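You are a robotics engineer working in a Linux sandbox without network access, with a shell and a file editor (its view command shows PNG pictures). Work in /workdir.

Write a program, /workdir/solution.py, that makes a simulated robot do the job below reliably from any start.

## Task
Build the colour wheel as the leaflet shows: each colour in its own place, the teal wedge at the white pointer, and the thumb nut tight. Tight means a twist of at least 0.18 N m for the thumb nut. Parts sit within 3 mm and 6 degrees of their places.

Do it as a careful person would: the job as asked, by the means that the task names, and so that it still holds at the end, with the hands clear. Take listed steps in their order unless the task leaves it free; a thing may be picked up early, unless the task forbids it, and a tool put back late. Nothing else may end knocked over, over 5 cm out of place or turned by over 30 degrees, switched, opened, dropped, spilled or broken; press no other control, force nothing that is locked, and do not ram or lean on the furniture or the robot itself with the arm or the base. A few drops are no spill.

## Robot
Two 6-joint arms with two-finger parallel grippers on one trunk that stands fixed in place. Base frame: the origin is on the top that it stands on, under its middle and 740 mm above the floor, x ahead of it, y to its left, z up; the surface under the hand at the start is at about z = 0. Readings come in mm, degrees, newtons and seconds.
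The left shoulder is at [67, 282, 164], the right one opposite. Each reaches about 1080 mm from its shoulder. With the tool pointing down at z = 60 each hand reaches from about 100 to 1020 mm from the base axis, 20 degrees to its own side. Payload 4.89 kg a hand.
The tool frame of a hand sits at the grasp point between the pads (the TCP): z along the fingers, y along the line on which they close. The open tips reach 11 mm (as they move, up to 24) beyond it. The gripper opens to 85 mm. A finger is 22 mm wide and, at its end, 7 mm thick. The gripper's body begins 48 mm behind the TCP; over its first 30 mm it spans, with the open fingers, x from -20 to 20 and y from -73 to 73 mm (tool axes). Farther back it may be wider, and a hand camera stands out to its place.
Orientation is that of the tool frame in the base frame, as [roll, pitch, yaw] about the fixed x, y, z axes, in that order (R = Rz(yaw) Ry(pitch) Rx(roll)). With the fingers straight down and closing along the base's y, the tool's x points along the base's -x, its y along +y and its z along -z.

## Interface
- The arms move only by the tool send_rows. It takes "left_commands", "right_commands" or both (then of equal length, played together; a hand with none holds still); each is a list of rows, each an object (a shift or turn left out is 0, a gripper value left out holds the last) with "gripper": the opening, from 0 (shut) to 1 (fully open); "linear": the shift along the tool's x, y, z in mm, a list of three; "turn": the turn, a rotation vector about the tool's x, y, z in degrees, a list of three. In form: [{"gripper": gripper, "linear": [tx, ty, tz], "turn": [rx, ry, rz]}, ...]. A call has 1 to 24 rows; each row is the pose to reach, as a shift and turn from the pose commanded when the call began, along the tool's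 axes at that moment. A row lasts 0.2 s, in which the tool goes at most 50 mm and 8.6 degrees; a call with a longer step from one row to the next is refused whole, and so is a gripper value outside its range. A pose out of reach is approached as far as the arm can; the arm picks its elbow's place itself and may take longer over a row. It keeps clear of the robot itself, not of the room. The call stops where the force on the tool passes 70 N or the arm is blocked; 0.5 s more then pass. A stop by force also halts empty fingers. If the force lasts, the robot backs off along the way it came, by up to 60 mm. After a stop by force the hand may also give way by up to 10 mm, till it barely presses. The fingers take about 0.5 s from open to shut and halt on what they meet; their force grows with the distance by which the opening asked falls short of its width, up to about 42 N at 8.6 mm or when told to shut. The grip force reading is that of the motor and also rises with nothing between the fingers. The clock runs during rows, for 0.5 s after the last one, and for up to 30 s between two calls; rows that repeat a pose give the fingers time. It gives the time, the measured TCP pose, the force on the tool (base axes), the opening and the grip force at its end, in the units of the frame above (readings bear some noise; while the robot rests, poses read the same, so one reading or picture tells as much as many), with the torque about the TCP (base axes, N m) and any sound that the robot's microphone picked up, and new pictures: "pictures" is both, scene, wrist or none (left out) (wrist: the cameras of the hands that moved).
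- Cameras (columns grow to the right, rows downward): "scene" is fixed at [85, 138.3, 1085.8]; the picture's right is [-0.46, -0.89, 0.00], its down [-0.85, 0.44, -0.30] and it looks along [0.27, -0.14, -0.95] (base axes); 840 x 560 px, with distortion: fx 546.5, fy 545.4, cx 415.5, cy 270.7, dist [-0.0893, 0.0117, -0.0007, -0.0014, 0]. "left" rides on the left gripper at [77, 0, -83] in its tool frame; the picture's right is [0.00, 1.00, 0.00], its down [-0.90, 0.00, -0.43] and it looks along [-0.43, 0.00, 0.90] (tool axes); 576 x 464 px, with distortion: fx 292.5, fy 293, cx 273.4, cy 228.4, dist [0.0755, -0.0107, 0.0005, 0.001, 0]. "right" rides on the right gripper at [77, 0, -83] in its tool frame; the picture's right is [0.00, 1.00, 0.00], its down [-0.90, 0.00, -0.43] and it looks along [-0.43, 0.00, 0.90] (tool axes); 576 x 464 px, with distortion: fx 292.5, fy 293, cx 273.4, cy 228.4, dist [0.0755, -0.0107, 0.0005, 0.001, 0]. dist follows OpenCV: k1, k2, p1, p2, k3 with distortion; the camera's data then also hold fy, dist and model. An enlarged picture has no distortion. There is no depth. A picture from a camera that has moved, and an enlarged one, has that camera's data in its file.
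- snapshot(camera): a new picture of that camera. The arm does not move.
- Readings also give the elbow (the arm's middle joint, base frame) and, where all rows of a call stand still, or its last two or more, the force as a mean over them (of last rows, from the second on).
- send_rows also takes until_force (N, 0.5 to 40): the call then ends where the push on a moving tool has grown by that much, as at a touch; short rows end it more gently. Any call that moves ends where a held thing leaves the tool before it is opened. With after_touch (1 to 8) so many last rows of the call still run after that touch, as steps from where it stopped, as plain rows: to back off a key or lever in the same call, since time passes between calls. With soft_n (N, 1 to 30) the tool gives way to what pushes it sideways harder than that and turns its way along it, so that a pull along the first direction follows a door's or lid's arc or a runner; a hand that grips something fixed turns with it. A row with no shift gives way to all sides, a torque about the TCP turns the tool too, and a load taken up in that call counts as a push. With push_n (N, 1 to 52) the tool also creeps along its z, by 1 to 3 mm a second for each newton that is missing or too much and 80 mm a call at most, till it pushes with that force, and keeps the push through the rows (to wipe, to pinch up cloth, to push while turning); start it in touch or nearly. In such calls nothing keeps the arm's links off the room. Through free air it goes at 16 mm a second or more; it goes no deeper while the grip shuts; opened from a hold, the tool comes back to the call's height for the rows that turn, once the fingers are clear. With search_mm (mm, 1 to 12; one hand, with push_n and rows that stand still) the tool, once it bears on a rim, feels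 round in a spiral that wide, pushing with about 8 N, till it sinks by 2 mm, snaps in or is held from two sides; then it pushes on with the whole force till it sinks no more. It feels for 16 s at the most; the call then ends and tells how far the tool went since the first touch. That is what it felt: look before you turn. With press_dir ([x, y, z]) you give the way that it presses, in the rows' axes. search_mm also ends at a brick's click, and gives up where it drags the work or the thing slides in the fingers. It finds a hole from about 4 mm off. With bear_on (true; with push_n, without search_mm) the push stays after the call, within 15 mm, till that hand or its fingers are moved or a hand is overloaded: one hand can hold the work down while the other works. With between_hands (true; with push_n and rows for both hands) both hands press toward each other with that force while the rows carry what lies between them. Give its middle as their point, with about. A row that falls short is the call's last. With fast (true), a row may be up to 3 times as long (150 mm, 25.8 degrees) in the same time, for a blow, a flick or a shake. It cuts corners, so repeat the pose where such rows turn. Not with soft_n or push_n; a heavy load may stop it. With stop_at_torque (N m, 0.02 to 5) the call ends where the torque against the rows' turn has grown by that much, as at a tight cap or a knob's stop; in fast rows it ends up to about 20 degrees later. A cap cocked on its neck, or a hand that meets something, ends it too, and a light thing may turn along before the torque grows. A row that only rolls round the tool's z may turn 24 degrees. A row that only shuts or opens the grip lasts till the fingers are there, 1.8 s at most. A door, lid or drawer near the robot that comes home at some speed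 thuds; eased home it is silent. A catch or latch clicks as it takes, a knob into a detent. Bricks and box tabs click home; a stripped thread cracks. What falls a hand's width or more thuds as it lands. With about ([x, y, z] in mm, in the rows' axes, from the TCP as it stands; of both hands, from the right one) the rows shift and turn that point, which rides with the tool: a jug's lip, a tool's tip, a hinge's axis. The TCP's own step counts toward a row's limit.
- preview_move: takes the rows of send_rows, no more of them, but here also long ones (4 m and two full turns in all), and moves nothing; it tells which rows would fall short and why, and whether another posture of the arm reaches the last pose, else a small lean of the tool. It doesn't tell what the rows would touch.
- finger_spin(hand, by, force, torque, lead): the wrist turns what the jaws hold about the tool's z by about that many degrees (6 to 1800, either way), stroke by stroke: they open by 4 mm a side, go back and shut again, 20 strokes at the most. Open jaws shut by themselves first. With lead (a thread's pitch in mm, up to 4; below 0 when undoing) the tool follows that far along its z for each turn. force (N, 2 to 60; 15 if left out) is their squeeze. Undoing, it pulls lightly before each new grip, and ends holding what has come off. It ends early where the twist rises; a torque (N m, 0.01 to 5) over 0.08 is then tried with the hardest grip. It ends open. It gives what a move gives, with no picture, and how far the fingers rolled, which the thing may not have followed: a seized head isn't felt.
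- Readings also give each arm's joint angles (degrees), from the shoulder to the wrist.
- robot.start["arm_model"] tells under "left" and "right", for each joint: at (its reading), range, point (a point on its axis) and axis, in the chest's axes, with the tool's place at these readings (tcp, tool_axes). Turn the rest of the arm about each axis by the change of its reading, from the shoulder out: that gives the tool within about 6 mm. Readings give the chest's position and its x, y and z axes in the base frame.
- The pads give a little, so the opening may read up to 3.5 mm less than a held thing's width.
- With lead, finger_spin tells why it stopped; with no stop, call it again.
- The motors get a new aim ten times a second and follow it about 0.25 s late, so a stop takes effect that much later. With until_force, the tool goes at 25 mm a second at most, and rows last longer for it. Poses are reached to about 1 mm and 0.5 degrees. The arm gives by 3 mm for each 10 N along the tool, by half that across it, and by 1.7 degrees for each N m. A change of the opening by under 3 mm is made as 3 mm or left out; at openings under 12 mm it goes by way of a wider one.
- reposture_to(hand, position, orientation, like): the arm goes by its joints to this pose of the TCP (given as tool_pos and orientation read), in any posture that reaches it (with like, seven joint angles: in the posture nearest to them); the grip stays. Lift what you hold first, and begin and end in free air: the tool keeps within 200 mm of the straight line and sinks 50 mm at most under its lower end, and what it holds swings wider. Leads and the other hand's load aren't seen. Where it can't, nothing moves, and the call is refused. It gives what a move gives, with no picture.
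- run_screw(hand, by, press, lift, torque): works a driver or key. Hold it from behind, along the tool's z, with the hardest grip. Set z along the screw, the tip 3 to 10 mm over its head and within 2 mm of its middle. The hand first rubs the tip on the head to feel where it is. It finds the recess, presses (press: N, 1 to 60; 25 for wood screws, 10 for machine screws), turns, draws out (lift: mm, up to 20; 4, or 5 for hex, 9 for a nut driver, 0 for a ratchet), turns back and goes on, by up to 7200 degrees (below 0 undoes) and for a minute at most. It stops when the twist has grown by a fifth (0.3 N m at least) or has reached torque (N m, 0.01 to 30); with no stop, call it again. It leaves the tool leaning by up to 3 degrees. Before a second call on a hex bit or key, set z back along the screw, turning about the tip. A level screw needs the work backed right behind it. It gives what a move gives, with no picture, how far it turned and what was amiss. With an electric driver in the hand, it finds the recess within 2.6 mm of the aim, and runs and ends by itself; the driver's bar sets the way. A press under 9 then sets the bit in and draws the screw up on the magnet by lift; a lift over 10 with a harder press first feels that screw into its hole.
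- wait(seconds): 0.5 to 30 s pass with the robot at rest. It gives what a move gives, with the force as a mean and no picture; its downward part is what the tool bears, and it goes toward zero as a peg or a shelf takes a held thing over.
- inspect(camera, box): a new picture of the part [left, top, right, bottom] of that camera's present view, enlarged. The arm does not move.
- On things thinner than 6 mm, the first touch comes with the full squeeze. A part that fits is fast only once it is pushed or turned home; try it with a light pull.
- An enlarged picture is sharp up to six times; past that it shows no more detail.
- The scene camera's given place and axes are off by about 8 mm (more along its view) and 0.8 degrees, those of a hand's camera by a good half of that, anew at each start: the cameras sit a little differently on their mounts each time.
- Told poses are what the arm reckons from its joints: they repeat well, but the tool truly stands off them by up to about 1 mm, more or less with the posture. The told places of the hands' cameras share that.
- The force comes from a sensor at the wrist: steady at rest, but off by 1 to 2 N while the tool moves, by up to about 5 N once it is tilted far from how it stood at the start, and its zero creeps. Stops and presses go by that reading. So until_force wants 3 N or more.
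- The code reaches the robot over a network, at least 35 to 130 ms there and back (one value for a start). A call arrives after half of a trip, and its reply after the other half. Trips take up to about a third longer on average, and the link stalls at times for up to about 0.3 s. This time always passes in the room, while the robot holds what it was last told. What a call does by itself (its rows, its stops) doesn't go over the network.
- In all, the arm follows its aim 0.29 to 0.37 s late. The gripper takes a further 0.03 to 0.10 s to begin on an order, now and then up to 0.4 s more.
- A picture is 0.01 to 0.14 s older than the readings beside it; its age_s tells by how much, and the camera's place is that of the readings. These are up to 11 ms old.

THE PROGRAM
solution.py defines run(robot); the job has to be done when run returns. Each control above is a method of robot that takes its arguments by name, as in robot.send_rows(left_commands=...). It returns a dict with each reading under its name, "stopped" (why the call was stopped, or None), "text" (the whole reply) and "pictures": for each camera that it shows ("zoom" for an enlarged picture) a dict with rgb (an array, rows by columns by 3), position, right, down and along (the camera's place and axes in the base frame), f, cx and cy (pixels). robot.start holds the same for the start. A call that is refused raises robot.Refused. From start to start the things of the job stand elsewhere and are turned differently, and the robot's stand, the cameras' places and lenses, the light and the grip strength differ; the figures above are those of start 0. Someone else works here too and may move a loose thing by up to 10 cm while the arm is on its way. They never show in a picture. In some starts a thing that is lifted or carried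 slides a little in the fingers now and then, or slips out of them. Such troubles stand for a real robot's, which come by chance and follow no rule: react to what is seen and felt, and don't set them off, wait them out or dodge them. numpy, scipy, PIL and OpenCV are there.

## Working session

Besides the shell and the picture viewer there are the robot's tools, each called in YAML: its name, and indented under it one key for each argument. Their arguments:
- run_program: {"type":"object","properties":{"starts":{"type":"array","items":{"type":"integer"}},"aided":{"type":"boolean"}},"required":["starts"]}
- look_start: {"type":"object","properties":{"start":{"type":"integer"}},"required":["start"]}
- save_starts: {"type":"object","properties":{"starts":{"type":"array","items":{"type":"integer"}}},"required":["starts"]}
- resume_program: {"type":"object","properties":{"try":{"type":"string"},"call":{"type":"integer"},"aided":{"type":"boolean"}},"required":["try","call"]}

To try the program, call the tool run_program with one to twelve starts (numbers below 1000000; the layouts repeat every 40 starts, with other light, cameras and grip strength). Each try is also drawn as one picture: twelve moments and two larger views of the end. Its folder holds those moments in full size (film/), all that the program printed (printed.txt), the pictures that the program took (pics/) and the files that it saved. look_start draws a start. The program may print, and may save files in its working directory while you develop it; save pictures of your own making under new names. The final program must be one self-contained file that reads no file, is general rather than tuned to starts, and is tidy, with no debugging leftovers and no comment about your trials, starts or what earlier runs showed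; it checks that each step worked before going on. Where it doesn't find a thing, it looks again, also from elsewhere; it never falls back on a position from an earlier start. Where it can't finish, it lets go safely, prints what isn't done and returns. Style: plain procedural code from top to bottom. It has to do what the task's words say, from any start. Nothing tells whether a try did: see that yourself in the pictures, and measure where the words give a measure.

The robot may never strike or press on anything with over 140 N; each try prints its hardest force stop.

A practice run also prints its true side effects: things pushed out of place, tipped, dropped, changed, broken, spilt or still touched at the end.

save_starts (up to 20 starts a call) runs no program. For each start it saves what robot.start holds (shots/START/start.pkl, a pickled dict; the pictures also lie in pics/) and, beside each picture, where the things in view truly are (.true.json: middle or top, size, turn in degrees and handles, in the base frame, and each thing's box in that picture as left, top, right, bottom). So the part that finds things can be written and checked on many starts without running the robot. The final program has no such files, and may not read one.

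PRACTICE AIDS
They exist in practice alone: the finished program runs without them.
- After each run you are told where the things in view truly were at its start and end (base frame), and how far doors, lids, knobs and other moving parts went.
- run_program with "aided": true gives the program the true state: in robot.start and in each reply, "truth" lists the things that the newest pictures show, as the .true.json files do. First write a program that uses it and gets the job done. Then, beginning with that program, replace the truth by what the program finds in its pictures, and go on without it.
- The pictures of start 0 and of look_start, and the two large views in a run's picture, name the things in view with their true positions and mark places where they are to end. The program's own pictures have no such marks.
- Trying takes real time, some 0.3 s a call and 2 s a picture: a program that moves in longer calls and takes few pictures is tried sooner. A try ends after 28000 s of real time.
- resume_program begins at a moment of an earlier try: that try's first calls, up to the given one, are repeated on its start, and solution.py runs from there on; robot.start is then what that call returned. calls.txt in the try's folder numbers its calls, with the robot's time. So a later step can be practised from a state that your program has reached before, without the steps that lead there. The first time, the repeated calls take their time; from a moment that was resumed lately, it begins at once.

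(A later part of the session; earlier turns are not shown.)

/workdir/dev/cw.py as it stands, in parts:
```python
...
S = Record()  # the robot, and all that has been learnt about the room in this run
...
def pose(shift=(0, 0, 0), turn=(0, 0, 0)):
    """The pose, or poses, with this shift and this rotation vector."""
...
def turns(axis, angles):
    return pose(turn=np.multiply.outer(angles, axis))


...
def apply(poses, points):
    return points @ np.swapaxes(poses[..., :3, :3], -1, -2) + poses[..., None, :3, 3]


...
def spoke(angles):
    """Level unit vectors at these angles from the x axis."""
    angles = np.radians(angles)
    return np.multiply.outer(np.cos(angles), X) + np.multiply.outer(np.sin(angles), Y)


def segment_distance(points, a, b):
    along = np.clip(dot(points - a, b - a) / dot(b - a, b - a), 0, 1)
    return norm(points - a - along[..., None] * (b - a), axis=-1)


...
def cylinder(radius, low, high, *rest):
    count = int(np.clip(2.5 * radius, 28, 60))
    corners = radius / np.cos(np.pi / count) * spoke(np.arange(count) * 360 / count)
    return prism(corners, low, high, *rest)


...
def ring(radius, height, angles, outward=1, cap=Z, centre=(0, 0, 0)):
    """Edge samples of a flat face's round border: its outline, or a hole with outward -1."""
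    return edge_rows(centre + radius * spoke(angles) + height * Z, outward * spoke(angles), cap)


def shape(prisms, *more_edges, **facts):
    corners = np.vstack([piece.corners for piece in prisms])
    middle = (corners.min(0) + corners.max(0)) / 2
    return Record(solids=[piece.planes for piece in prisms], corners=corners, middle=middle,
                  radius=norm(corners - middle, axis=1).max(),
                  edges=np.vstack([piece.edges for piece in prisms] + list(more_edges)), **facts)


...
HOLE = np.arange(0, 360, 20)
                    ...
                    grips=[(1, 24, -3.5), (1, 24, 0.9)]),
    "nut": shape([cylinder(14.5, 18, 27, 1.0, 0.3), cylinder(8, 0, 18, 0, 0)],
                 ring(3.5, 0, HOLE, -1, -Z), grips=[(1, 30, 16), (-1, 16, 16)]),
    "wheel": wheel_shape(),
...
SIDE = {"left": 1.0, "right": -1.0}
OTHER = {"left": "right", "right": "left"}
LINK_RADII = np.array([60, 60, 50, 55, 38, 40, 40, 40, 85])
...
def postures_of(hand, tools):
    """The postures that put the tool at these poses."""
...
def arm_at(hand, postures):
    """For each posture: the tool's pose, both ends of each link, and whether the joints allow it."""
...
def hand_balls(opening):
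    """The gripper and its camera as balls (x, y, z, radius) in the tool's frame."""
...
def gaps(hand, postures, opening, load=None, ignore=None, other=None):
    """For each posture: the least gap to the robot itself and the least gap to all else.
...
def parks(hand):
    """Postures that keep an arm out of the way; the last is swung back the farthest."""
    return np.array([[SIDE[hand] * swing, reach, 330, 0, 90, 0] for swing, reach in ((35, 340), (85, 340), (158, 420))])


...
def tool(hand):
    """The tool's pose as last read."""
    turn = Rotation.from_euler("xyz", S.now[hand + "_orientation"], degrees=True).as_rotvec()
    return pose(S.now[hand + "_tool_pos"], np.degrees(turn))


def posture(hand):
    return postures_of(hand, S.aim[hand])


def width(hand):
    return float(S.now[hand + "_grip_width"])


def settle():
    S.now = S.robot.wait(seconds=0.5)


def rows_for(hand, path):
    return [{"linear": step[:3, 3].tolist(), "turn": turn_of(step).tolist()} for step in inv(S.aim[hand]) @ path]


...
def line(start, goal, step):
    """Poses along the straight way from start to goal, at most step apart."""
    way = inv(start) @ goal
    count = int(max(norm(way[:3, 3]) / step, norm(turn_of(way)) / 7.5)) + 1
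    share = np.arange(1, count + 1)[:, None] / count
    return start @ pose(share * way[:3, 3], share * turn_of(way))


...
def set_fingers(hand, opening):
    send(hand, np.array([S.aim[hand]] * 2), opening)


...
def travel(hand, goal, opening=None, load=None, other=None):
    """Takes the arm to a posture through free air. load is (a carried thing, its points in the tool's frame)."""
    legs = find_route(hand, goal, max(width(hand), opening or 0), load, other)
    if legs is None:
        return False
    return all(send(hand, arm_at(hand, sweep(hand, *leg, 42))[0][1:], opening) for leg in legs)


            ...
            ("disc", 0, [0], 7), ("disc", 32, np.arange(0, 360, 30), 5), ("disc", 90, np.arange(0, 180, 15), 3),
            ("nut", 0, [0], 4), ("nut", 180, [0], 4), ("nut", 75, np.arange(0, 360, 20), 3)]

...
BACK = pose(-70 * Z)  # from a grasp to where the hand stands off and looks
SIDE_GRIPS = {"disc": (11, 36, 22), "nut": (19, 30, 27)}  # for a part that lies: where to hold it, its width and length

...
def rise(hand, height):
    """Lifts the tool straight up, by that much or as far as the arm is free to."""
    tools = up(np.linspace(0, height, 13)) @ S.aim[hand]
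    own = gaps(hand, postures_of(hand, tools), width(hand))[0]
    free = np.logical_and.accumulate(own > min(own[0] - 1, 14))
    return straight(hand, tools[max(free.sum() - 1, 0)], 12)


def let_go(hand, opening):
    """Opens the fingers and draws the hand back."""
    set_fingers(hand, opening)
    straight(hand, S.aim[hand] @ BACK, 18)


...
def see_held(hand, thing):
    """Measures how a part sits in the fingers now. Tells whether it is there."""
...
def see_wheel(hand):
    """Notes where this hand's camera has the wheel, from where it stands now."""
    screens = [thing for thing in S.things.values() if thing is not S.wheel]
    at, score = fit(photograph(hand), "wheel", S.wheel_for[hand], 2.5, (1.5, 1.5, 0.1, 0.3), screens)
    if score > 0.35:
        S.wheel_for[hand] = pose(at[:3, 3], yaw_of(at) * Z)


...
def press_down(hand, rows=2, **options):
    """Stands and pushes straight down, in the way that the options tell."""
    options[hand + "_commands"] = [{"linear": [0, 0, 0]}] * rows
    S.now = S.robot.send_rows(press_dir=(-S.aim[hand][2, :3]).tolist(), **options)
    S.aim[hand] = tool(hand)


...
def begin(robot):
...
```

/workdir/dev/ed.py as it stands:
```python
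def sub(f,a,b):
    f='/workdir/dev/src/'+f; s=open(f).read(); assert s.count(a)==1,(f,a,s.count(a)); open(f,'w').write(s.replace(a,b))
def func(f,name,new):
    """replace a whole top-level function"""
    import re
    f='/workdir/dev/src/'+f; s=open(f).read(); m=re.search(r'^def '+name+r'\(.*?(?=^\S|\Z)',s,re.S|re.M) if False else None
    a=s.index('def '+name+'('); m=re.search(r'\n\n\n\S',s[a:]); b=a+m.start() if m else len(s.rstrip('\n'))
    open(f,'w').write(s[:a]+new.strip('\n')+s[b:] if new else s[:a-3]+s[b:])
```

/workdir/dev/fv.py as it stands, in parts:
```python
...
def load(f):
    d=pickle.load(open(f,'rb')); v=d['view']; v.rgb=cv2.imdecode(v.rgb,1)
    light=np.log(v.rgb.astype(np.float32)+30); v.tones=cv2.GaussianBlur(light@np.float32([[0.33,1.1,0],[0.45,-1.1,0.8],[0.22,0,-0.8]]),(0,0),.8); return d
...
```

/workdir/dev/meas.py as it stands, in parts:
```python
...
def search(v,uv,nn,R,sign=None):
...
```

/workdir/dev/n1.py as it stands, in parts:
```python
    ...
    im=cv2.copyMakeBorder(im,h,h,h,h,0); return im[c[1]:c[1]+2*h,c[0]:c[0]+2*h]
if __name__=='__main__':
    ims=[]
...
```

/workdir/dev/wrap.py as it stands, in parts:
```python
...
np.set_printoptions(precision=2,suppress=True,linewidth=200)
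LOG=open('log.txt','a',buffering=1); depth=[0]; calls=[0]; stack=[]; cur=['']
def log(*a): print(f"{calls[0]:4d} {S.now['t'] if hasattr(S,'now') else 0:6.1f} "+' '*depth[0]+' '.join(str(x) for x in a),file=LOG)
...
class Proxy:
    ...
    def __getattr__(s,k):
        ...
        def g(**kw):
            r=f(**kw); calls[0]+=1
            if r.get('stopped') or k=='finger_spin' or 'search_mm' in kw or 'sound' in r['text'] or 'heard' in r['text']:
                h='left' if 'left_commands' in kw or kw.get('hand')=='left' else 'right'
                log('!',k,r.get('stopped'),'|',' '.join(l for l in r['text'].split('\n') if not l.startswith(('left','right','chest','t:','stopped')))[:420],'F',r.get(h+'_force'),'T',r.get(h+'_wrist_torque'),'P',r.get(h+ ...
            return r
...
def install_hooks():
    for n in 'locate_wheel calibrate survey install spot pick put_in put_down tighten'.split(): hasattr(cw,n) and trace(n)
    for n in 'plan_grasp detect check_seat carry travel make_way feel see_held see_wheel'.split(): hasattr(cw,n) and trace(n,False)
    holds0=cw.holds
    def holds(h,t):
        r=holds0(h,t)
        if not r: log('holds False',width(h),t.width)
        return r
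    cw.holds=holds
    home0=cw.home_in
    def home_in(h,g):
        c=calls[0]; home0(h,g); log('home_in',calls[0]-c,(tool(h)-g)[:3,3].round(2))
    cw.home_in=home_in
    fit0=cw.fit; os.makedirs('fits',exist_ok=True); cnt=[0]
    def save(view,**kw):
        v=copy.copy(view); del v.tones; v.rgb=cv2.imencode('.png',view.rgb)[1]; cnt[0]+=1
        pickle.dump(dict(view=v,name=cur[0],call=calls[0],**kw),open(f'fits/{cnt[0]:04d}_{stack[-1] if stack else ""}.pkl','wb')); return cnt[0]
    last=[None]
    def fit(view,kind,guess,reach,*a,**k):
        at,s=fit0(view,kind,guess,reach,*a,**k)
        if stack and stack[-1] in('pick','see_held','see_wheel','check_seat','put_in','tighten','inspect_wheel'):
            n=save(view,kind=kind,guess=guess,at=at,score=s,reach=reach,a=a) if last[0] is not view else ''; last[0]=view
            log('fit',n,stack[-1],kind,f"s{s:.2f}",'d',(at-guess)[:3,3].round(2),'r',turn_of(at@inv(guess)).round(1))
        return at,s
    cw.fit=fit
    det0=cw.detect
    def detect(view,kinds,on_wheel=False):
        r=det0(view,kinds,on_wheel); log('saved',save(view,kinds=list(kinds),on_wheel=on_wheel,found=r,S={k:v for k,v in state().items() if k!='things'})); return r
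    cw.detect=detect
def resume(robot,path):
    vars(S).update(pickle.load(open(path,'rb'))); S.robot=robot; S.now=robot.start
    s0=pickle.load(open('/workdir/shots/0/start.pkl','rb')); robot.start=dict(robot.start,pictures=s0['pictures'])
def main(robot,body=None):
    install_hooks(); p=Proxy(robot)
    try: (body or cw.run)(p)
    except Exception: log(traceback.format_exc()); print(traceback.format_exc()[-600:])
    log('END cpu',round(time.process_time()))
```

```bash
cd /workdir/dev; python3 - <<'E'
from ed import *
sub('a_kit.py','''shape([cylinder(14.5, 18, 27, 1.0, 0.3), cylinder(8, 0, 18, 0, 0)],
                 ring(3.5, 0, HOLE, -1, -Z), grips=[(1, 30, 16), (-1, 16, 16)]),''','''shape([cylinder(14.7, 16.2, 26.9, 1.0, 0.3), cylinder(8.9, 0, 16.2, 0, 0)],
                 ring(4, 0, HOLE, -1, -Z), grips=[(1, 30, 15), (-1, 18, 14)]),''')
sub('d_fit.py','("nut", 75, np.arange(0, 360, 20), 3)','("nut", 90, np.arange(0, 360, 20), 3)')
sub('f_handling.py','"nut": (19, 30, 27)','"nut": (20, 30, 27)')
s=open('wrap.py').read()
s=s.replace("""    holds0=cw.holds
""","""    send0=cw.send
    def send(h,path,*a,**k):
        r=send0(h,path,*a,**k)
        if not r and not lastreply[0].get('stopped'): log('send short',h,'U',postures_of(h,path[-1]).round(),'at',posture(h).round(),'J',S.now[h+'_joint angles'],'|',' '.join(l for l in lastreply[0]['text'].split('\\n') if not l.startswith(('left','right','chest','t:')))[:300])
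        return r
    cw.send=send
    holds0=cw.holds
""").replace("r=f(**kw); calls[0]+=1\n","r=f(**kw); calls[0]+=1\n            if k=='send_rows': lastreply[0]=r\n").replace("cur=['']","cur=['']; lastreply=[None]")
open('wrap.py','w').write(s)
E
python3 build.py; cat > ../solution.py <<'E'
import os,sys
os.environ.setdefault('OMP_NUM_THREADS','1'); os.environ.setdefault('OPENBLAS_NUM_THREADS','1')
sys.path.insert(0,'/workdir/dev')
import wrap, cw
from cw import *
def body(robot):
    wrap.resume(robot,'/workdir/runs/014_start2/ck_0219_install_thumb_nut.pkl')
    S.aim={h:tool(h) for h in SIDE}; h='right'
    wrap.log(S.now['text'][:900])
    for d in (Z,spoke(11)):
        path=line(S.aim[h],pose(40*d)@S.aim[h],12)
        wrap.log(robot.preview_move(right_commands=rows_for(h,path))['text'][:600])
    cw.rise(h,60)
    wrap.log(wrap.lastreply[0]['text'][:1200])
def run(robot): wrap.main(robot,body)
E
```

```text
(no output)
```

resume_program:
  try: "014_start2"
  call: 228

```text
start 2: the program ran to its end; ended at 371 s after 4 calls; force stops 0; side effects: cw nut is still touched; picture: runs/015_start2/film.png
truly, at the start (base frame, mm): teal wedge middle [183.0, -261.0, 16.0], turned 16.0 degrees; navy wedge middle [258.0, 229.0, 28.0], turned -65.0 degrees; plum wedge middle [358.0, -244.0, 28.0], turned -110.0 degrees; pink wedge middle [362.0, 230.0, 28.0], turned 90.0 degrees; red wedge middle [258.0, -150.0, 28.0], turned -80.0 degrees; coral wedge middle [458.0, 230.0, 28.0], turned -90.0 degrees; mustard wedge middle [358.0, -151.0, 28.0], turned -65.0 degrees; cream wedge middle [233.0, 343.0, 28.0], turned 81.0 degrees; brown wedge middle [462.0, -150.0, 28.0], turned 90.0 degrees; sage wedge middle [358.0, 325.0, 28.0],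 turned -80.0 degrees; white sample disc middle [355.0, 420.0, 23.0], turned -90.0 degrees; black sample disc middle [445.0, 420.0, 23.0], turned -90.0 degrees; gold sample disc middle [460.0, 325.0, 23.0], turned -90.0 degrees; hub plate middle [465.0, -260.0, 21.0], turned -90.0 degrees; steel washer middle [330.0, -345.0, 22.0], turned -90.0 degrees; thumb nut middle [148.0, -342.0, 14.0], turned 74.0 degrees
truly, at the end (base frame, mm): teal wedge middle [418.0, 40.0, 52.0], turned -90.0 degrees; navy wedge middle [406.0, 3.0, 52.0], turned -126.0 degrees; plum wedge middle [358.0, -244.0, 28.0], turned -110.0 degrees; pink wedge middle [362.0, 230.0, 28.0], turned 90.0 degrees; red wedge middle [258.0, -150.0, 28.0], turned -80.0 degrees; coral wedge middle [457.0, 230.0, 28.0], turned -90.0 degrees; mustard wedge middle [358.0, -151.0, 28.0], turned -65.0 degrees; cream wedge middle [233.0, 343.0, 28.0], turned 80.0 degrees; brown wedge middle [462.0, -150.0, 28.0], turned 90.0 degrees; sage wedge middle [358.0, 325.0, 28.0], turned -80.0 degrees; white sample disc middle [451.0, 136.0, 47.0], turned -130.0 degrees; grey sample disc middle [268.0, 479.0, 19.0], turned -135.0 degrees; black sample disc middle [445.0, 420.0, 23.0], turned -90.0 degrees; gold sample disc middle [460.0, 325.0, 23.0], turned -90.0 degrees; hub plate middle [355.0, 39.0, 59.0], turned -50.0 degrees; steel washer middle [355.0, 39.0, 70.0], turned -37.0 degrees
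```

```bash
cd /workdir; cat runs/015_start2/log.txt | cut -c1-700 | grep -v "^left\|chest"
```

```text
   0  368.6 t: 368.6
right_tool_pos: [153.2, -336.6, 39.6]
right_orientation: [179.9, 38.2, 39.2]
right_force: [2.7, -1.6, 0.8]
right_mean force: [2.8, -1.59, 0.84]
right_wrist_torque: [0.24, 0.24, -0.3]
right_grip_width: 17.7
right_gripper_force: 31.0
right_joint angles: [11.3, -14.7, 0.0, 152.0, 102.6, 106.9, 157.4]
right_elbow: [-47.0, -433.9, 575.0]
right joints allow a turn about the tool's z of: [10.0, -10.0]
   1  368.6 right hand would fall short: row 1, 2, 3, 4 (row 1: the arm would meet the robot's body; short by 5.0 mm and 0.0 degrees; no clear posture reaches the last pose from here; it does with the tool turned by [9.0, 7.0, -9.0] degrees about the base axes)
   2  368.6 every row is in reach
   4  370.8 send short right U [ 11. 108. 100.  35. 107. 157.] at [ 11. 108.  44.  35. 107. 157.] J [11.3, -15.6, 0.0, 151.6, 101.2, 106.9, 157.4] | 
   4  370.8 t: 369.7
right_tool_pos: [153.5, -336.6, 44.2]
right_orientation: [179.9, 38.2, 39.2]
right_force: [2.0, -1.9, 0.0]
right_wrist_torque: [0.24, 0.19, -0.28]
right_grip_width: 17.7
right_gripper_force: 30.3
right_joint angles: [11.3, -15.7, 0.0, 151.6, 101.2, 106.9, 157.4]
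right_elbow: [-53.9, -436.0, 573.0]
right hand out of reach, approached as far as the arm can: row 1 (row 1: the arm would meet the robot's body; short by 7.0 mm and 0.0 degrees)
right joints allow a turn about the tool's z of: [10.0, 0.0]
   4  370.8 END cpu 1
```

```bash
cd /workdir; cat > solution.py <<'E'
import os,sys,re,pickle
os.environ.setdefault('OMP_NUM_THREADS','1'); os.environ.setdefault('OPENBLAS_NUM_THREADS','1')
sys.path.insert(0,'/workdir/dev')
import wrap, cw
from cw import *
def body(robot):
    cw.begin(robot); S.wheel=Record(kind='wheel',pose=pose((355,40,0)))
    out=[]; dice=np.random.default_rng(int(robot.start['left_tool_pos'][0]*10))
    for h in SIDE:
        o=OTHER[h]; sd=SIDE[h]
        cw.travel(h,np.array([0,400,300,0,90,0.])); cw.travel(o,parks(o)[-1])
        for opening in 85,30:
            U0=np.array([-20*sd,380,200,0,90,0.]); cw.travel(h,U0,opening); settle(); n=0
            while n<110:
                U=np.array([-sd*dice.uniform(-80,75),dice.uniform(0,260) if dice.random()<.8 else dice.uniform(300,480),dice.uniform(25,200),dice.uniform(-30,55),dice.uniform(45,135),dice.uniform(-168,168)])
                mid=U.copy(); mid[1]+=170
                if U[1]>290: U[0]=-sd*dice.uniform(55,85); mid=U.copy(); mid[0]+=sd*30
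                path=np.vstack([np.linspace(U0,mid,8)[1:],np.linspace(mid,U,200)])
                g=gaps(h,path,opening)[0]
                if g[:8].min()<55 or g[-1]>0 or (g==-100)[:np.argmax(g<-5)+1].any(): continue
                a=np.argmax(g<55); b=np.argmax(g<-5) if (g<-5).any() else len(g)-1
                path=np.vstack([path[:7],path[np.linspace(a,b,17).round().astype(int)]])
                try: t=robot.preview_move(**{h+'_commands':rows_for(h,arm_at(h,path)[0])})['text']
                except robot.Refused as e: continue
                out.append((h,opening,path,t,posture(o))); n+=1
    pickle.dump(out,open('guard.pkl','wb'))
def run(robot): wrap.main(robot,body)
E
```

```text
(no output)
```

run_program:
  starts: [0]

```text
start 0: the program ran to its end; ended at 155 s after 456 calls; force stops 0; side effects: none; picture: runs/016_start0/film.png
truly, at the start (base frame, mm): teal wedge middle [167.0, -248.0, 16.0], turned -100.0 degrees; navy wedge middle [226.0, 247.0, 28.0], turned 128.0 degrees; plum wedge middle [358.0, -244.0, 28.0], turned -110.0 degrees; pink wedge middle [362.0, 230.0, 28.0], turned 90.0 degrees; red wedge middle [185.0, -154.0, 21.0], turned -174.0 degrees; coral wedge middle [458.0, 230.0, 28.0], turned -90.0 degrees; mustard wedge middle [358.0, -151.0, 28.0], turned -65.0 degrees; cream wedge middle [212.0, 347.0, 28.0], turned 95.0 degrees; brown wedge middle [462.0, -150.0, 28.0], turned 90.0 degrees; sage wedge middle [358.0, 325.0, 28.0], turned -80.0 degrees; white sample disc middle [316.0, 480.0, 18.0], turned 171.0 degrees; grey sample disc middle [194.0, 438.0, 18.0], turned -33.0 degrees; black sample disc middle [445.0, 420.0, 23.0], turned -90.0 degrees; gold sample disc middle [460.0, 325.0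, 23.0], turned -90.0 degrees; hub plate middle [465.0, -260.0, 21.0], turned -90.0 degrees; steel washer middle [330.0, -345.0, 22.0], turned -90.0 degrees
truly, at the end (base frame, mm): teal wedge middle [167.0, -248.0, 16.0], turned -100.0 degrees; navy wedge middle [226.0, 247.0, 28.0], turned 128.0 degrees; plum wedge middle [358.0, -244.0, 28.0], turned -110.0 degrees; pink wedge middle [362.0, 230.0, 28.0], turned 90.0 degrees; red wedge middle [185.0, -154.0, 21.0], turned -174.0 degrees; coral wedge middle [458.0, 230.0, 28.0], turned -90.0 degrees; mustard wedge middle [358.0, -151.0, 28.0], turned -65.0 degrees; cream wedge middle [212.0, 347.0, 28.0], turned 95.0 degrees; brown wedge middle [462.0, -150.0, 28.0], turned 90.0 degrees; sage wedge middle [358.0, 325.0, 28.0], turned -80.0 degrees; white sample disc middle [316.0, 480.0, 18.0], turned 171.0 degrees; grey sample disc middle [194.0, 438.0, 18.0], turned -33.0 degrees; black sample disc middle [445.0, 420.0, 23.0], turned -90.0 degrees; gold sample disc middle [460.0, 325.0, 23.0], turned -90.0 degrees; hub plate middle [465.0, -260.0, 21.0], turned -90.0 degrees; steel washer middle [330.0, -345.0, 22.0], turned -90.0 degrees
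```

```bash
cd /workdir/dev; export OMP_NUM_THREADS=1 OPENBLAS_NUM_THREADS=1; cat > gd.py <<'E'
from tv import *
import re
np.set_printoptions(precision=1,suppress=True,linewidth=200)
D=pickle.load(open('/workdir/runs/016_start0/guard.pkl','rb'))
S.wheel=Record(kind='wheel',pose=pose((355,40,0))); S.things={}
def pairs(hand,U,opening):
    tools,links,al=arm_at(hand,U[None]); balls=hand_balls(opening); share=np.linspace(0,1,7)[:,None]
    points=np.hstack([a[:,None]+share*(b-a)[:,None] for a,b in links[2:8]]+[apply(tools,balls[:,:3])])[0]
    radii=np.r_[np.repeat(LINK_RADII[2:8],7),balls[:,3]]
    res=[]
    for nm,a,b,r,first in [(f'L{k}',links[k][0][0],links[k][1][0],LINK_RADII[k],f) for k,f in((0,21),(1,21),(2,21),(4,42))]+[('trunk',0*Z,60*Z,45,0),('bar',95*Z-100*X,95*Z+50*X,22,0),('post',83*Z,1090*Z-245*X,25,0)]:
        g=segment_distance(points[first:],a,b)-radii[first:]-r; k=g.argmin()+first
        res.append((g.min(),nm,f'link{k//7+2}' if k<42 else str(balls[k-42].round().astype(int).tolist())))
    return min(res)
rows=[]
for h,op,path,t,o in D:
    m=re.search(r'\(row (\d+): ([^;]*);',t)
    if not m: rows.append((h,op,None,path,t[:30])); continue
    rows.append((h,op,int(m.group(1))-1,path,m.group(2)))
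if __name__=='__main__':
    from collections import defaultdict,Counter
    print(Counter(r[4] for r in rows))
    G=defaultdict(list)
    for h,op,k,path,why in rows:
        if k is None or k<7 or 'body' not in why: continue
        g,a,b=pairs(h,path[k],op); G[(a,b.replace('-','') if not b.startswith('[-40') else b)].append(round(g))
    for k,v in sorted(G.items()): print(k,sorted(v))
    print(pairs('right',np.array([11,108,44,35,107,157.]),18), Counter(r[2] for r in rows if r[2] is None or r[2]<8))
E
python3 gd.py
```

```text
Counter({"the arm would meet the robot's body": 291, 'every row is in reach': 112, 'joint 6 at its end (1 is at the shoulder)': 37})
('L0', '[0, 22, 23, 0]') [17, 40]
('L0', '[0, 46, 45, 18]') [7, 13, 28]
('L0', '[0, 56, 72, 20]') [20]
('L0', '[0, 59, 45, 18]') [17, 18, 20]
('L0', '[0, 62, 42, 14]') [19, 20]
('L0', '[11, 15, 23, 0]') [10]
('L0', '[11, 22, 23, 0]') [1, 1, 6, 17, 20, 22, 23, 24, 27, 29, 32, 32, 36, 47]
('L0', '[11, 42, 10, 0]') [5, 12]
('L0', '[11, 50, 10, 0]') [2, 2, 12, 13, 13, 13, 17, 17, 17, 17, 20, 21, 24, 29, 32]
('L0', '[83, 0, 93, 24]') [9, 12, 15]
('L1', '[-40, 0, -96, 26]') [2, 2, 5, 9, 13, 16]
('L1', '[0, 35, 29, 14]') [24]
('L1', '[0, 46, 45, 18]') [19, 24, 25, 26, 27, 28, 28, 32, 32, 32, 32, 32, 35, 35, 36, 41]
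('L1', '[0, 52, 28, 14]') [13, 14]
('L1', '[0, 56, 72, 20]') [4, 4, 7, 9, 10, 12, 15, 16, 16, 20, 20, 21, 21, 21, 21, 23, 23, 24, 24, 24, 24, 26, 32, 32]
('L1', '[0, 59, 45, 18]') [6, 9, 9, 10, 10, 11, 12, 12, 12, 16, 16, 16, 17, 17, 18, 21, 22, 24, 24, 24, 25, 25, 25, 28]
('L1', '[0, 62, 42, 14]') [7, 8, 10, 20, 21, 21]
('L1', '[11, 15, 23, 0]') [-3]
('L1', '[11, 22, 23, 0]') [5, 9, 12, 13, 13, 13, 13, 14, 15, 21, 27, 28, 35, 36, 37, 39, 39]
('L1', '[11, 50, 10, 0]') [1, 5, 5, 6, 8, 9, 9, 10, 12, 12, 12, 12, 13, 13, 14, 14, 15, 15, 16, 16, 17, 17, 17, 20, 20, 21, 21, 25]
('L1', '[83, 0, 93, 24]') [-5, -2, -2, 1, 1, 1, 1, 2, 2, 2, 2, 4, 5, 5, 5, 5, 5, 5, 5, 5, 5, 5, 6, 6, 6, 6, 6, 6, 6, 6, 6, 7, 7, 8, 8, 8, 9, 9, 9, 9, 9, 9, 10, 10, 10, 11, 13, 13, 13, 13, 13, 13, 13, 16, 17, 21, 24, 27, 29, 32]
('bar', '[0, 16, 72, 27]') [-5, -5, 21]
('bar', '[0, 35, 29, 14]') [-2]
('bar', '[0, 59, 45, 18]') [3]
('bar', '[11, 15, 23, 0]') [0]
('bar', '[11, 22, 23, 0]') [8]
('post', '[0, 24, 15, 14]') [-6]
('post', '[0, 35, 29, 14]') [15]
('post', '[0, 42, 10, 0]') [-5]
('post', '[0, 46, 45, 18]') [4, 10]
('post', '[0, 56, 72, 20]') [-5, -2, 6]
('post', '[0, 59, 45, 18]') [-6]
('post', '[0, 62, 42, 14]') [-6, -5]
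('post', '[11, 22, 23, 0]') [-3, 1, 3, 8, 12]
('post', '[11, 42, 10, 0]') [-6, -6]
('post', '[11, 50, 10, 0]') [-6, -6, -5, -5, -5, -5, -5, -5]
('post', '[6, 22, 23, 0]') [0]
('post', '[6, 50, 10, 0]') [-6]
('post', '[83, 0, 93, 24]') [-5]
('post', 'link3') [-3, -2, -1, -1, 0, 8, 8, 9, 9, 11, 12, 12, 16, 17, 18]
('post', 'link7') [-6, -2]
('trunk', '[0, 62, 42, 14]') [-5]
('trunk', '[11, 22, 23, 0]') [-6]
('trunk', '[11, 42, 10, 0]') [0]
('trunk', '[11, 50, 10, 0]') [10]
('trunk', '[6, 22, 23, 0]') [1]
('trunk', '[83, 0, 93, 24]') [-1]
(np.float64(41.53602809322955), 'L0', '[-11, 9, 24, 0]') Counter({None: 112, 6: 20, 5: 11, 7: 4, 4: 1})
```

```bash
cd /workdir/dev; export OMP_NUM_THREADS=1 OPENBLAS_NUM_THREADS=1; cat > gd2.py <<'E'
from gd import *
ok=[];bad=[]
for h,op,k,path,why in rows:
    if 'joint' in why or (k is not None and k<7): continue
    if k is None: ok.append((h,op,path[-1])); continue
    if pairs(h,path[k],op)[1] not in('L0','L1'): continue
    bad.append((h,op,path[k])); ok.append((h,op,path[k-1]))
bad.append(('right',18,np.array([11,108,47,35,107,157.]))); ok.append(('right',18,np.array([11,108,42,35,107,157.])))
def prep(L):
    out=[]
    for h,op,U in L:
        T,links,_=arm_at(h,U[None]); F=np.eye(4); F[:3,3]=(60,420*SIDE[h],0); i=spoke(U[0]-90*SIDE[h]); F[:3,0]=i; F[:3,1]=np.cross(Z,i); out.append(inv(F)@T[0])
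    return np.array(out),np.array([l[1] for l in L])
A,oa=prep(ok);B,ob=prep(bad)
def g(p,T,op):
    z0,z1,a,b,r1=p[:5]; P=[];R=[]
    za,zb,r=p[5:8]; P+=[(0,0,z) for z in np.linspace(za,zb,8)]; R+=[r]*8
    x,z,r=p[8:11]; P+=[(x,0,z)]; R+=[r]
    y,za,zb,r=p[11:15]; P+=[(0,s*y,z) for z in np.linspace(za,zb,4) for s in(1,-1)]; R+=[r]*8
    Q=apply(T,np.array(P)); R=np.array(R)
    return np.minimum((segment_distance(Q,z0*Z,z1*Z)-60-R).min(1),(segment_distance(Q,164*Z+a*X,164*Z+b*X)-r1-R).min(1))
def res(p): return np.r_[np.minimum(g(p,A,oa),0),np.maximum(g(p,B,ob),0)]
p0=np.array([0,184,38,158,60,-120,0,50,83,-93,30,40,-70,10,30.]); best=None; dice=np.random.default_rng(0)
for k in range(14):
    r=least_squares(lambda p:np.r_[res(p),(p-p0)/100],p0+dice.normal(size=15)*15*(k>0),loss='soft_l1',f_scale=2,max_nfev=60)
    if best is None or r.cost<best.cost: best=r; print(r.cost,r.x)
e=res(best.x); print(np.percentile(np.abs(e),[50,80,90,95,99,100])); print(np.sort(g(best.x,B,ob))[-20:]); print(np.sort(g(best.x,A,oa))[:20]); print(g(best.x,B,ob)[-1], ob[np.argsort(g(best.x,B,ob))[-20:]],oa[np.argsort(g(best.x,A,oa))[:20]])
E
python3 gd2.py
```

```text
1199.217081036635 [   0.    52.7   18.8  145.5   44.4 -127.8  -62.1   88.2   79.3 -103.4   56.6   44.6  -74.9  -25.7   63.7]
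922.8712425216027 [   0.   178.6  137.2  137.2   63.1 -106.5  -84.8   74.7   71.9 -107.1   49.    43.6  -72.8  -24.7   50.2]
912.824996630728 [  -0.   176.9  137.7  137.7   63.  -187.1  -69.6   73.1   78.6 -102.4   42.2   43.6  -75.7  -24.3   50. ]
911.4125161919886 [   0.   177.7  137.7  137.7   63.  -118.1  -71.4   73.8   79.2 -102.4   41.8   43.9  -76.5  -24.    49.6]
[ 0.   1.5  3.5  6.6 13.9 27.4]
[ 5.2  5.4  5.5  5.6  5.6  6.   6.5  6.8  7.2  7.6  7.6  9.2  9.2 11.1 12.  12.8 13.2 18.6 19.3 27.4]
[-22.2 -17.2 -16.  -12.4 -12.2 -11.4 -11.   -9.1  -9.   -8.7  -8.3  -7.9  -7.4  -7.2  -7.   -6.7  -6.5  -6.3  -5.2  -4.8]
27.404828962353747 [30 85 85 30 30 30 30 30 85 85 85 85 85 85 85 85 85 85 30 18] [30 30 30 85 85 85 30 85 30 85 85 30 85 30 85 30 85 30 30 30]
```

```bash
cd /workdir/dev; export OMP_NUM_THREADS=1 OPENBLAS_NUM_THREADS=1; cat > gd3.py <<'E'
from gd import *
from collections import defaultdict
G=defaultdict(list)
for h,op,k,path,why in rows:
    if k is None or k<7 or 'body' not in why: continue
    g,a,b=pairs(h,path[k],85); G[(a,b.replace('-','') if not b.startswith('[-40') else b)].append(round(g))
    if g>24: print(h,op,path[k].round(),round(g),a,b)
for k,v in sorted(G.items()): print(k,sorted(v))
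for z in 40,47,60,100: print(pairs('right',np.array([11,108,z,35,107,157.]),85))
E
python3 gd3.py
```

```text
left 85 [ -55.  125.  168.    8.   95. -143.] 25 L1 [-11, 50, 10, 0]
left 85 [ -12.  132.   65.   34.  122. -123.] 24 L0 [-11, 50, 10, 0]
left 85 [  -5.   76.   37.   51.  105. -136.] 28 L1 [0, 59, -45, 18]
left 85 [   2.  122.   92.   16.  101. -144.] 24 L1 [0, 59, -45, 18]
left 85 [-32. 156. 153.  -4.  87. -67.] 25 L1 [0, 59, -45, 18]
left 85 [ 17. 137.  73.  28. 119.  76.] 29 L0 [11, -50, 10, 0]
left 85 [-31. 125. 141.   5.  72. -24.] 25 L1 [0, 59, -45, 18]
left 30 [ 15.  71.  53.  46.  67. 153.] 25 L1 [0, -59, -45, 18]
left 30 [-23. 143. 130.   4.  72. 138.] 27 L1 [0, -59, -45, 18]
left 30 [ 70. 138.  35.  48. 118. -98.] 39 L0 [6, 50, 10, 0]
left 30 [ 64.  92.  58.  49.  85. -51.] 25 L1 [0, 59, -45, 18]
left 30 [ 10. 107.  78.  49.  85. -92.] 24 L1 [0, 62, -42, 14]
left 30 [ 30. 150.  94.   3.  90.  63.] 24 L1 [0, -56, -72, 20]
right 85 [ 43. 159. 108.  -3.  91. -68.] 24 L1 [0, 56, -72, 20]
right 85 [ 53.  98. 104.  31. 110. 166.] 25 L1 [0, -59, -45, 18]
right 85 [-33. 140.  71.  36. 122. 113.] 32 L0 [-11, -50, 10, 0]
right 85 [-55. 120.  51.  42. 113.  33.] 32 L1 [83, 0, -93, 24]
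right 85 [-19. 146. 112.  13.  87.  70.] 24 L1 [0, -59, -45, 18]
right 85 [ 13.  95. 103.  45. 117.  -1.] 27 L1 [83, 0, -93, 24]
right 30 [-24. 108. 112.  40.  80.  23.] 27 L1 [11, -50, 10, 0]
right 30 [  19.  119.   44.   33.  114. -135.] 25 L0 [-11, 50, 10, 0]
('L0', '[0, 59, 45, 18]') [4, 8, 15, 17, 18, 20, 21]
('L0', '[0, 62, 42, 14]') [19, 20]
('L0', '[11, 42, 10, 0]') [5, 12, 14]
('L0', '[11, 50, 10, 0]') [2, 2, 5, 5, 11, 12, 12, 13, 13, 13, 14, 15, 15, 15, 17, 17, 17, 17, 17, 20, 20, 21, 21, 21, 23, 24, 25, 29, 32]
('L0', '[6, 50, 10, 0]') [39]
('L0', '[83, 0, 93, 24]') [9, 12, 15]
('L1', '[-40, 0, -96, 26]') [2, 2, 5, 9, 11, 13, 16]
('L1', '[0, 52, 28, 14]') [13, 14]
('L1', '[0, 56, 72, 20]') [4, 4, 7, 10, 12, 15, 20, 21, 21, 23, 24, 24]
('L1', '[0, 59, 45, 18]') [3, 5, 6, 8, 8, 8, 9, 9, 10, 10, 11, 11, 12, 12, 12, 14, 16, 16, 16, 17, 17, 17, 17, 18, 18, 20, 20, 20, 21, 22, 22, 23, 24, 24, 24, 24, 24, 25, 25, 25, 25, 25, 27, 28]
('L1', '[0, 62, 42, 14]') [7, 8, 10, 12, 12, 16, 16, 20, 20, 20, 20, 21, 21, 24]
('L1', '[11, 42, 10, 0]') [12, 14, 17, 19, 21]
('L1', '[11, 50, 10, 0]') [1, 2, 5, 5, 6, 7, 8, 8, 9, 9, 10, 10, 11, 12, 12, 12, 12, 12, 13, 13, 13, 14, 14, 14, 14, 15, 15, 16, 16, 17, 17, 17, 19, 19, 20, 20, 20, 20, 21, 21, 21, 21, 22, 22, 23, 25, 27]
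('L1', '[83, 0, 93, 24]') [-5, -2, -2, 1, 1, 1, 1, 2, 2, 2, 2, 4, 5, 5, 5, 5, 5, 5, 5, 5, 5, 5, 6, 6, 6, 6, 6, 6, 6, 6, 7, 7, 8, 8, 8, 9, 9, 9, 9, 9, 10, 10, 10, 11, 13, 13, 13, 13, 13, 13, 16, 17, 21, 27, 32]
('bar', '[0, 16, 72, 27]') [-5, -5, 3, 21]
('bar', '[0, 59, 45, 18]') [3]
('bar', '[11, 50, 10, 0]') [-11, 0]
('post', '[0, 42, 10, 0]') [-5]
('post', '[0, 50, 10, 0]') [-9]
('post', '[0, 56, 72, 20]') [-5, -2]
('post', '[0, 59, 45, 18]') [-6, -6]
('post', '[0, 62, 42, 14]') [-7, -6, -5]
('post', '[11, 42, 10, 0]') [-6, -6]
('post', '[11, 50, 10, 0]') [-9, -7, -7, -6, -6, -6, -6, -6, -5, -5, -5, -5, -5, -5, -5, -5, -3]
('post', '[6, 50, 10, 0]') [-6]
('post', '[7, 46, 4, 4]') [-3]
('post', 'link3') [-3, -2, -1, -1, 0, 8, 8, 9, 9, 11, 12, 12, 16, 17, 18]
('post', 'link7') [-6, -2]
('trunk', '[0, 62, 42, 14]') [-5]
('trunk', '[11, 42, 10, 0]') [0]
('trunk', '[11, 50, 10, 0]') [10]
('trunk', '[6, 50, 10, 0]') [-8]
('trunk', '[83, 0, 93, 24]') [-1]
(np.float64(49.2517043341862), 'L1', '[-40, 0, -96, 26]')
(np.float64(48.18990622326103), 'L1', '[-40, 0, -96, 26]')
(np.float64(47.02860214177534), 'L1', '[0, -59, -45, 18]')
(np.float64(30.395450947000327), 'L1', '[0, -59, -45, 18]')
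```

```bash
cd /workdir; grep -c "spot False" runs/012*/log.txt; grep -h "left the tool" runs/012*/log.txt | cut -c1-60,130-260 | head -20; cat > solution.py <<'E'
import os,sys
os.environ.setdefault('OMP_NUM_THREADS','1'); os.environ.setdefault('OPENBLAS_NUM_THREADS','1')
sys.path.insert(0,'/workdir/dev')
import wrap, cw
from cw import *
def body(robot):
    wrap.resume(robot,'/workdir/runs/014_start0/ck_0243_tighten_thumb_nut.pkl')
    S.aim={h:tool(h) for h in SIDE}; h='left'; t=S.things['thumb nut']
    def say(s): wrap.log(s,(tool(h)@t.held)[:3,3].round(2),'F',S.now[h+'_force'],'T',S.now[h+'_wrist_torque'],'w',width(h),'J6',S.now[h+'_joint angles'][-1],S.now['stopped'])
    say('start')
    cw.press_down(h,6,push_n=4); say('push4')
    cw.press_down(h,6,push_n=8); say('push8')
    cw.press_down(h,6,push_n=8,soft_n=2); say('push8 soft')
    for k in range(2):
        S.now=robot.send_rows(left_commands=[{'turn':[0,0,10*(i+1)]} for i in range(6)],push_n=8); S.aim[h]=tool(h); say('turn')
    cw.see_held(h,t); say('seen'); cw.see_wheel(h); wrap.log(S.wheel_for[h][:3,3])
    for k in range(4):
        S.now=robot.finger_spin(hand=h,by=1800,force=15,torque=0.3,lead=1.25); S.aim[h]=tool(h); say('spin')
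        if S.now['stopped']: break
    cw.set_fingers(h,0); settle(); say('shut')
    for k in range(14):
        cw.send(h,np.array([S.aim[h]@turns(Z,-0.6 if k<8 else -2)]*3)); say('undo')
    cw.let_go(h,50)
def run(robot): wrap.main(robot,body)
E
```

```text
runs/012_start0/log.txt:0
runs/012_start10/log.txt:0
runs/012_start13/log.txt:0
runs/012_start2/log.txt:0
runs/012_start20/log.txt:0
runs/012_start34/log.txt:0
runs/012_start7/log.txt:0
runs/012_start9/log.txt:0
1248 1548.3   ! send_rows stopped in row 4 (right hand): the | right joints allow a turn about the tool's z of: [30.0, -320.0] stopped in row 4 (right hand): the held thing left the tool; the
 247  346.7     ! send_rows stopped in row 5 (left hand): the | left joints allow a turn about the tool's z of: [270.0, -70.0] stopped in row 5 (left hand): the held thing left the tool; the 
 485  654.9   ! send_rows stopped in row 7 (left hand): the | left joints allow a turn about the tool's z of: [110.0, -10.0] stopped in row 7 (left hand): the held thing left the tool; the co
 364  495.5     ! send_rows stopped in row 4 (right hand): tne | right joints allow a turn about the tool's z of: [160.0, -180.0] stopped in row 4 (right hand): the held thing left the tool; 
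```

resume_program:
  try: "014_start0"
  call: 242

```text
start 0: the program ran to its end; ended at 642 s after 30 calls; force stops 0; side effects: none; picture: runs/017_start0/film.png
truly, at the start (base frame, mm): teal wedge middle [167.0, -248.0, 16.0], turned -100.0 degrees; navy wedge middle [226.0, 247.0, 28.0], turned 128.0 degrees; plum wedge middle [358.0, -244.0, 28.0], turned -110.0 degrees; pink wedge middle [362.0, 230.0, 28.0], turned 90.0 degrees; red wedge middle [185.0, -154.0, 21.0], turned -174.0 degrees; coral wedge middle [458.0, 230.0, 28.0], turned -90.0 degrees; mustard wedge middle [358.0, -151.0, 28.0], turned -65.0 degrees; cream wedge middle [212.0, 347.0, 28.0], turned 95.0 degrees; brown wedge middle [462.0, -150.0, 28.0], turned 90.0 degrees; sage wedge middle [358.0, 325.0, 28.0], turned -80.0 degrees; white sample disc middle [316.0, 480.0, 18.0], turned 171.0 degrees; grey sample disc middle [194.0, 438.0, 18.0], turned -33.0 degrees; black sample disc middle [445.0, 420.0, 23.0], turned -90.0 degrees; gold sample disc middle [460.0, 325.0, 23.0], turned -90.0 degrees; hub plate middle [465.0, -260.0, 21.0], turned -90.0 degrees; steel washer middle [330.0, -345.0, 22.0], turned -90.0 degrees
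truly, at the end (base frame, mm): teal wedge middle [417.0, 41.0, 51.0], turned -90.0 degrees; navy wedge middle [403.0, 4.0, 51.0], turned -127.0 degrees; plum wedge middle [358.0, -244.0, 28.0], turned -110.0 degrees; pink wedge middle [363.0, 230.0, 28.0], turned 90.0 degrees; red wedge middle [184.0, -154.0, 21.0], turned -173.0 degrees; coral wedge middle [458.0, 230.0, 28.0], turned -90.0 degrees; mustard wedge middle [358.0, -151.0, 28.0], turned -65.0 degrees; cream wedge middle [212.0, 347.0, 28.0], turned 95.0 degrees; brown wedge middle [463.0, -150.0, 28.0], turned 90.0 degrees; sage wedge middle [358.0, 325.0, 28.0], turned -80.0 degrees; grey sample disc middle [193.0, 438.0, 18.0], turned -33.0 degrees; black sample disc middle [445.0, 420.0, 23.0], turned -90.0 degrees; gold sample disc middle [460.0, 325.0, 23.0], turned -90.0 degrees; hub plate middle [353.0, 42.0, 58.0], turned -57.0 degrees; steel washer middle [353.0, 41.0, 69.0], turned -38.0 degrees; thumb nut middle [352.0, 41.0, 85.0], turned -141.0 degrees
```

```bash
cd /workdir; cut -c1-230 runs/017_start0/log.txt | grep -v "finger_spin"; grep finger_spin runs/017_start0/log.txt | cut -c1-150
```

```text
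   0  424.8 start [355.14  39.41  85.35] F [-0.3, -0.3, 0.9] T [0.06, -0.04, 0.02] w 29.1 J6 4.8 None
   1  426.9 push4 [355.24  39.31  85.35] F [-0.7, -0.2, 3.7] T [0.09, 0.0, 0.03] w 29.1 J6 4.8 None
   2  428.9 push8 [355.34  39.2   85.25] F [-1.7, 0.8, 8.7] T [0.11, 0.07, 0.02] w 29.1 J6 4.8 None
   3  430.9 push8 soft [355.34  39.21  85.35] F [-1.2, 0.3, 6.3] T [0.1, 0.05, 0.03] w 29.1 J6 4.8 None
   4  432.9 turn [355.17  38.74  85.36] F [-1.2, 0.1, 5.9] T [0.06, -0.02, 0.04] w 29.1 J6 -55.4 None
   5  434.9 turn [355.16  39.7   82.66] F [1.7, 2.2, -0.2] T [0.12, -0.12, 0.04] w 29.1 J6 -115.7 None
   7  436.0  fit 1 see_held nut s0.86 d [-1.72 -0.67 -2.37] r [ 0.9 -1.6  0.1]
   7  436.0 seen [353.44  38.93  80.3 ] F [1.7, 2.2, -0.2] T [0.14, -0.12, 0.04] w 29.1 J6 -115.8 None
   9  437.3  fit 2 see_wheel wheel s0.88 d [ 0.31 -0.26 -0.05] r [-0. -0.  0.]
   9  437.3  = see_wheel None 
   9  437.3 [355.67  39.49  -0.14]
  10  503.1 spin [351.04  40.11  76.99] F [-0.5, 0.1, 0.6] T [-0.03, -0.06, 0.01] w 44.0 J6 -154.3 None
  11  568.4 spin [350.16  40.73  74.46] F [-0.8, -0.2, 0.4] T [0.01, -0.1, 0.03] w 44.0 J6 -153.7 None
  12  617.0 spin [352.53  38.73  72.57] F [-0.8, -0.3, 0.7] T [0.03, -0.1, 0.02] w 44.0 J6 -46.3 the twist at the wrist rose to the torque asked for
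  14  619.6 shut [352.43  38.83  72.67] F [-1.0, 0.2, 0.6] T [-0.01, -0.08, 0.03] w 28.8 J6 -46.3 None
  15  621.0 undo [352.44  38.83  72.67] F [-0.6, -0.1, 0.4] T [-0.01, -0.05, -0.07] w 28.8 J6 -45.9 None
  16  622.4 undo [352.46  38.84  72.67] F [-0.8, -0.2, 0.5] T [0.0, -0.1, -0.06] w 28.8 J6 -45.5 None
  17  623.8 undo [352.48  38.91  72.67] F [-0.8, -0.1, 0.5] T [0.01, -0.09, -0.1] w 28.8 J6 -44.9 None
  18  625.2 undo [352.5   38.91  72.67] F [-0.8, -0.3, 0.5] T [0.01, -0.1, -0.07] w 28.8 J6 -44.3 None
  19  626.6 undo [352.54  38.92  72.67] F [-0.9, -0.2, 0.5] T [0.01, -0.12, -0.09] w 28.8 J6 -43.5 None
  20  628.0 undo [352.56  38.92  72.67] F [-0.8, -0.4, 0.5] T [0.05, -0.11, -0.06] w 28.8 J6 -43.0 None
  21  629.4 undo [352.58  38.92  72.67] F [-0.7, -0.2, 0.4] T [0.02, -0.08, -0.06] w 28.8 J6 -42.5 None
  22  630.8 undo [352.6   38.83  72.67] F [-0.8, -0.3, 0.6] T [0.04, -0.07, -0.07] w 28.8 J6 -41.9 None
  23  632.2 undo [352.68  38.84  72.67] F [-1.0, -0.3, 0.3] T [0.04, -0.13, -0.13] w 28.8 J6 -39.9 None
  24  633.6 undo [352.76  38.86  72.67] F [-0.6, -0.5, 0.1] T [0.06, -0.11, -0.07] w 28.8 J6 -38.0 None
  25  635.1 undo [352.85  38.88  72.67] F [-0.7, -0.8, 0.5] T [0.12, -0.08, -0.14] w 28.8 J6 -35.9 None
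  26  636.5 undo [352.93  38.91  72.67] F [-0.9, -0.5, -0.2] T [0.07, -0.12, -0.09] w 28.8 J6 -33.8 None
  27  637.9 undo [353.01  38.93  72.67] F [-0.8, -0.5, 0.3] T [0.05, -0.09, -0.08] w 28.8 J6 -31.9 None
  28  639.3 undo [353.09  39.06  72.67] F [-0.8, -0.2, 0.1] T [0.02, -0.11, -0.05] w 28.8 J6 -29.9 None
  30  642.3 END cpu 1
  10  437.3 ! finger_spin None | fingers rolled: 940.0 strokes: 6 F [-0.5, 0.1, 0.6] T [-0.03, -0.06, 0.01] P [353.8, 40.3, 117.1] w 44.0
  11  503.1 ! finger_spin None | fingers rolled: 900.0 strokes: 6 F [-0.8, -0.2, 0.4] T [0.01, -0.1, 0.03] P [352.4, 40.8, 114.6] w 44.0
  12  568.4 ! finger_spin the twist at the wrist rose to the torque asked for | fingers rolled: 483.0 strokes: 5 F [-0.8, -0.3, 0.7] T [0.03, -0.1, 0.
```

```bash
cd /workdir; tail -3 runs/017_start0/calls.txt; grep -n finger runs/017_start0/calls.txt; cat > solution.py <<'E'
import os,sys
os.environ.setdefault('OMP_NUM_THREADS','1'); os.environ.setdefault('OPENBLAS_NUM_THREADS','1')
sys.path.insert(0,'/workdir/dev')
import wrap, cw
from cw import *
def body(robot):
    wrap.resume(robot,'/workdir/runs/014_start0/ck_0243_tighten_thumb_nut.pkl')
    S.aim={h:tool(h) for h in SIDE}; h='left'; t=S.things['thumb nut']
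    def say(s):
        T=[]
        for k in range(4): settle(); T.append(S.now[h+'_wrist_torque'][2])
        wrap.log(s,'Tz',round(np.mean(T),3),T,'F',S.now[h+'_force'],'J6',S.now[h+'_joint angles'][-1],S.now['stopped'])
    say('open')
    cw.set_fingers(h,0); say('shut')
    for d in [1,1,1,2,2,3,3,5,5,5,5,-1,-1,-1,-1,-2,-2,-5,-5,-5,-5,-5,-5,-5,-5,-5,-5,-5,-5]:
        cw.send(h,np.array([S.aim[h]@turns(Z,d)]*2)); say(d)
    cw.let_go(h,50)
def run(robot): wrap.main(robot,body)
E
```

```text
270 639.3 s send_rows
271 640.7 s send_rows
272 642.3 s send_rows
252:252 503.1 s finger_spin
253:253 568.4 s finger_spin
254:254 617.0 s finger_spin
```

resume_program:
  try: "014_start0"
  call: 246

```text
start 0: the program ran to its end; ended at 781 s after 156 calls; force stops 0; side effects: none; picture: runs/018_start0/film.png
truly, at the start (base frame, mm): teal wedge middle [167.0, -248.0, 16.0], turned -100.0 degrees; navy wedge middle [226.0, 247.0, 28.0], turned 128.0 degrees; plum wedge middle [358.0, -244.0, 28.0], turned -110.0 degrees; pink wedge middle [362.0, 230.0, 28.0], turned 90.0 degrees; red wedge middle [185.0, -154.0, 21.0], turned -174.0 degrees; coral wedge middle [458.0, 230.0, 28.0], turned -90.0 degrees; mustard wedge middle [358.0, -151.0, 28.0], turned -65.0 degrees; cream wedge middle [212.0, 347.0, 28.0], turned 95.0 degrees; brown wedge middle [462.0, -150.0, 28.0], turned 90.0 degrees; sage wedge middle [358.0, 325.0, 28.0], turned -80.0 degrees; white sample disc middle [316.0, 480.0, 18.0], turned 171.0 degrees; grey sample disc middle [194.0, 438.0, 18.0], turned -33.0 degrees; black sample disc middle [445.0, 420.0, 23.0], turned -90.0 degrees; gold sample disc middle [460.0, 325.0, 23.0], turned -90.0 degrees; hub plate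 middle [465.0, -260.0, 21.0], turned -90.0 degrees; steel washer middle [330.0, -345.0, 22.0], turned -90.0 degrees
truly, at the end (base frame, mm): teal wedge middle [417.0, 42.0, 51.0], turned -90.0 degrees; navy wedge middle [404.0, 5.0, 51.0], turned -126.0 degrees; plum wedge middle [358.0, -244.0, 28.0], turned -110.0 degrees; pink wedge middle [363.0, 230.0, 28.0], turned 90.0 degrees; red wedge middle [184.0, -154.0, 21.0], turned -173.0 degrees; coral wedge middle [458.0, 230.0, 28.0], turned -90.0 degrees; mustard wedge middle [358.0, -151.0, 28.0], turned -65.0 degrees; cream wedge middle [213.0, 347.0, 28.0], turned 95.0 degrees; brown wedge middle [462.0, -150.0, 28.0], turned 90.0 degrees; sage wedge middle [358.0, 325.0, 28.0], turned -80.0 degrees; white sample disc middle [449.0, 138.0, 47.0], turned 83.0 degrees; grey sample disc middle [192.0, 438.0, 17.0], turned -34.0 degrees; black sample disc middle [445.0, 420.0, 23.0], turned -90.0 degrees; hub plate middle [353.0, 43.0, 58.0], turned -57.0 degrees; steel washer middle [353.0, 43.0, 69.0], turned -38.0 degrees; thumb nut middle [353.0, 42.0, 85.0], turned 8.0 degrees
```

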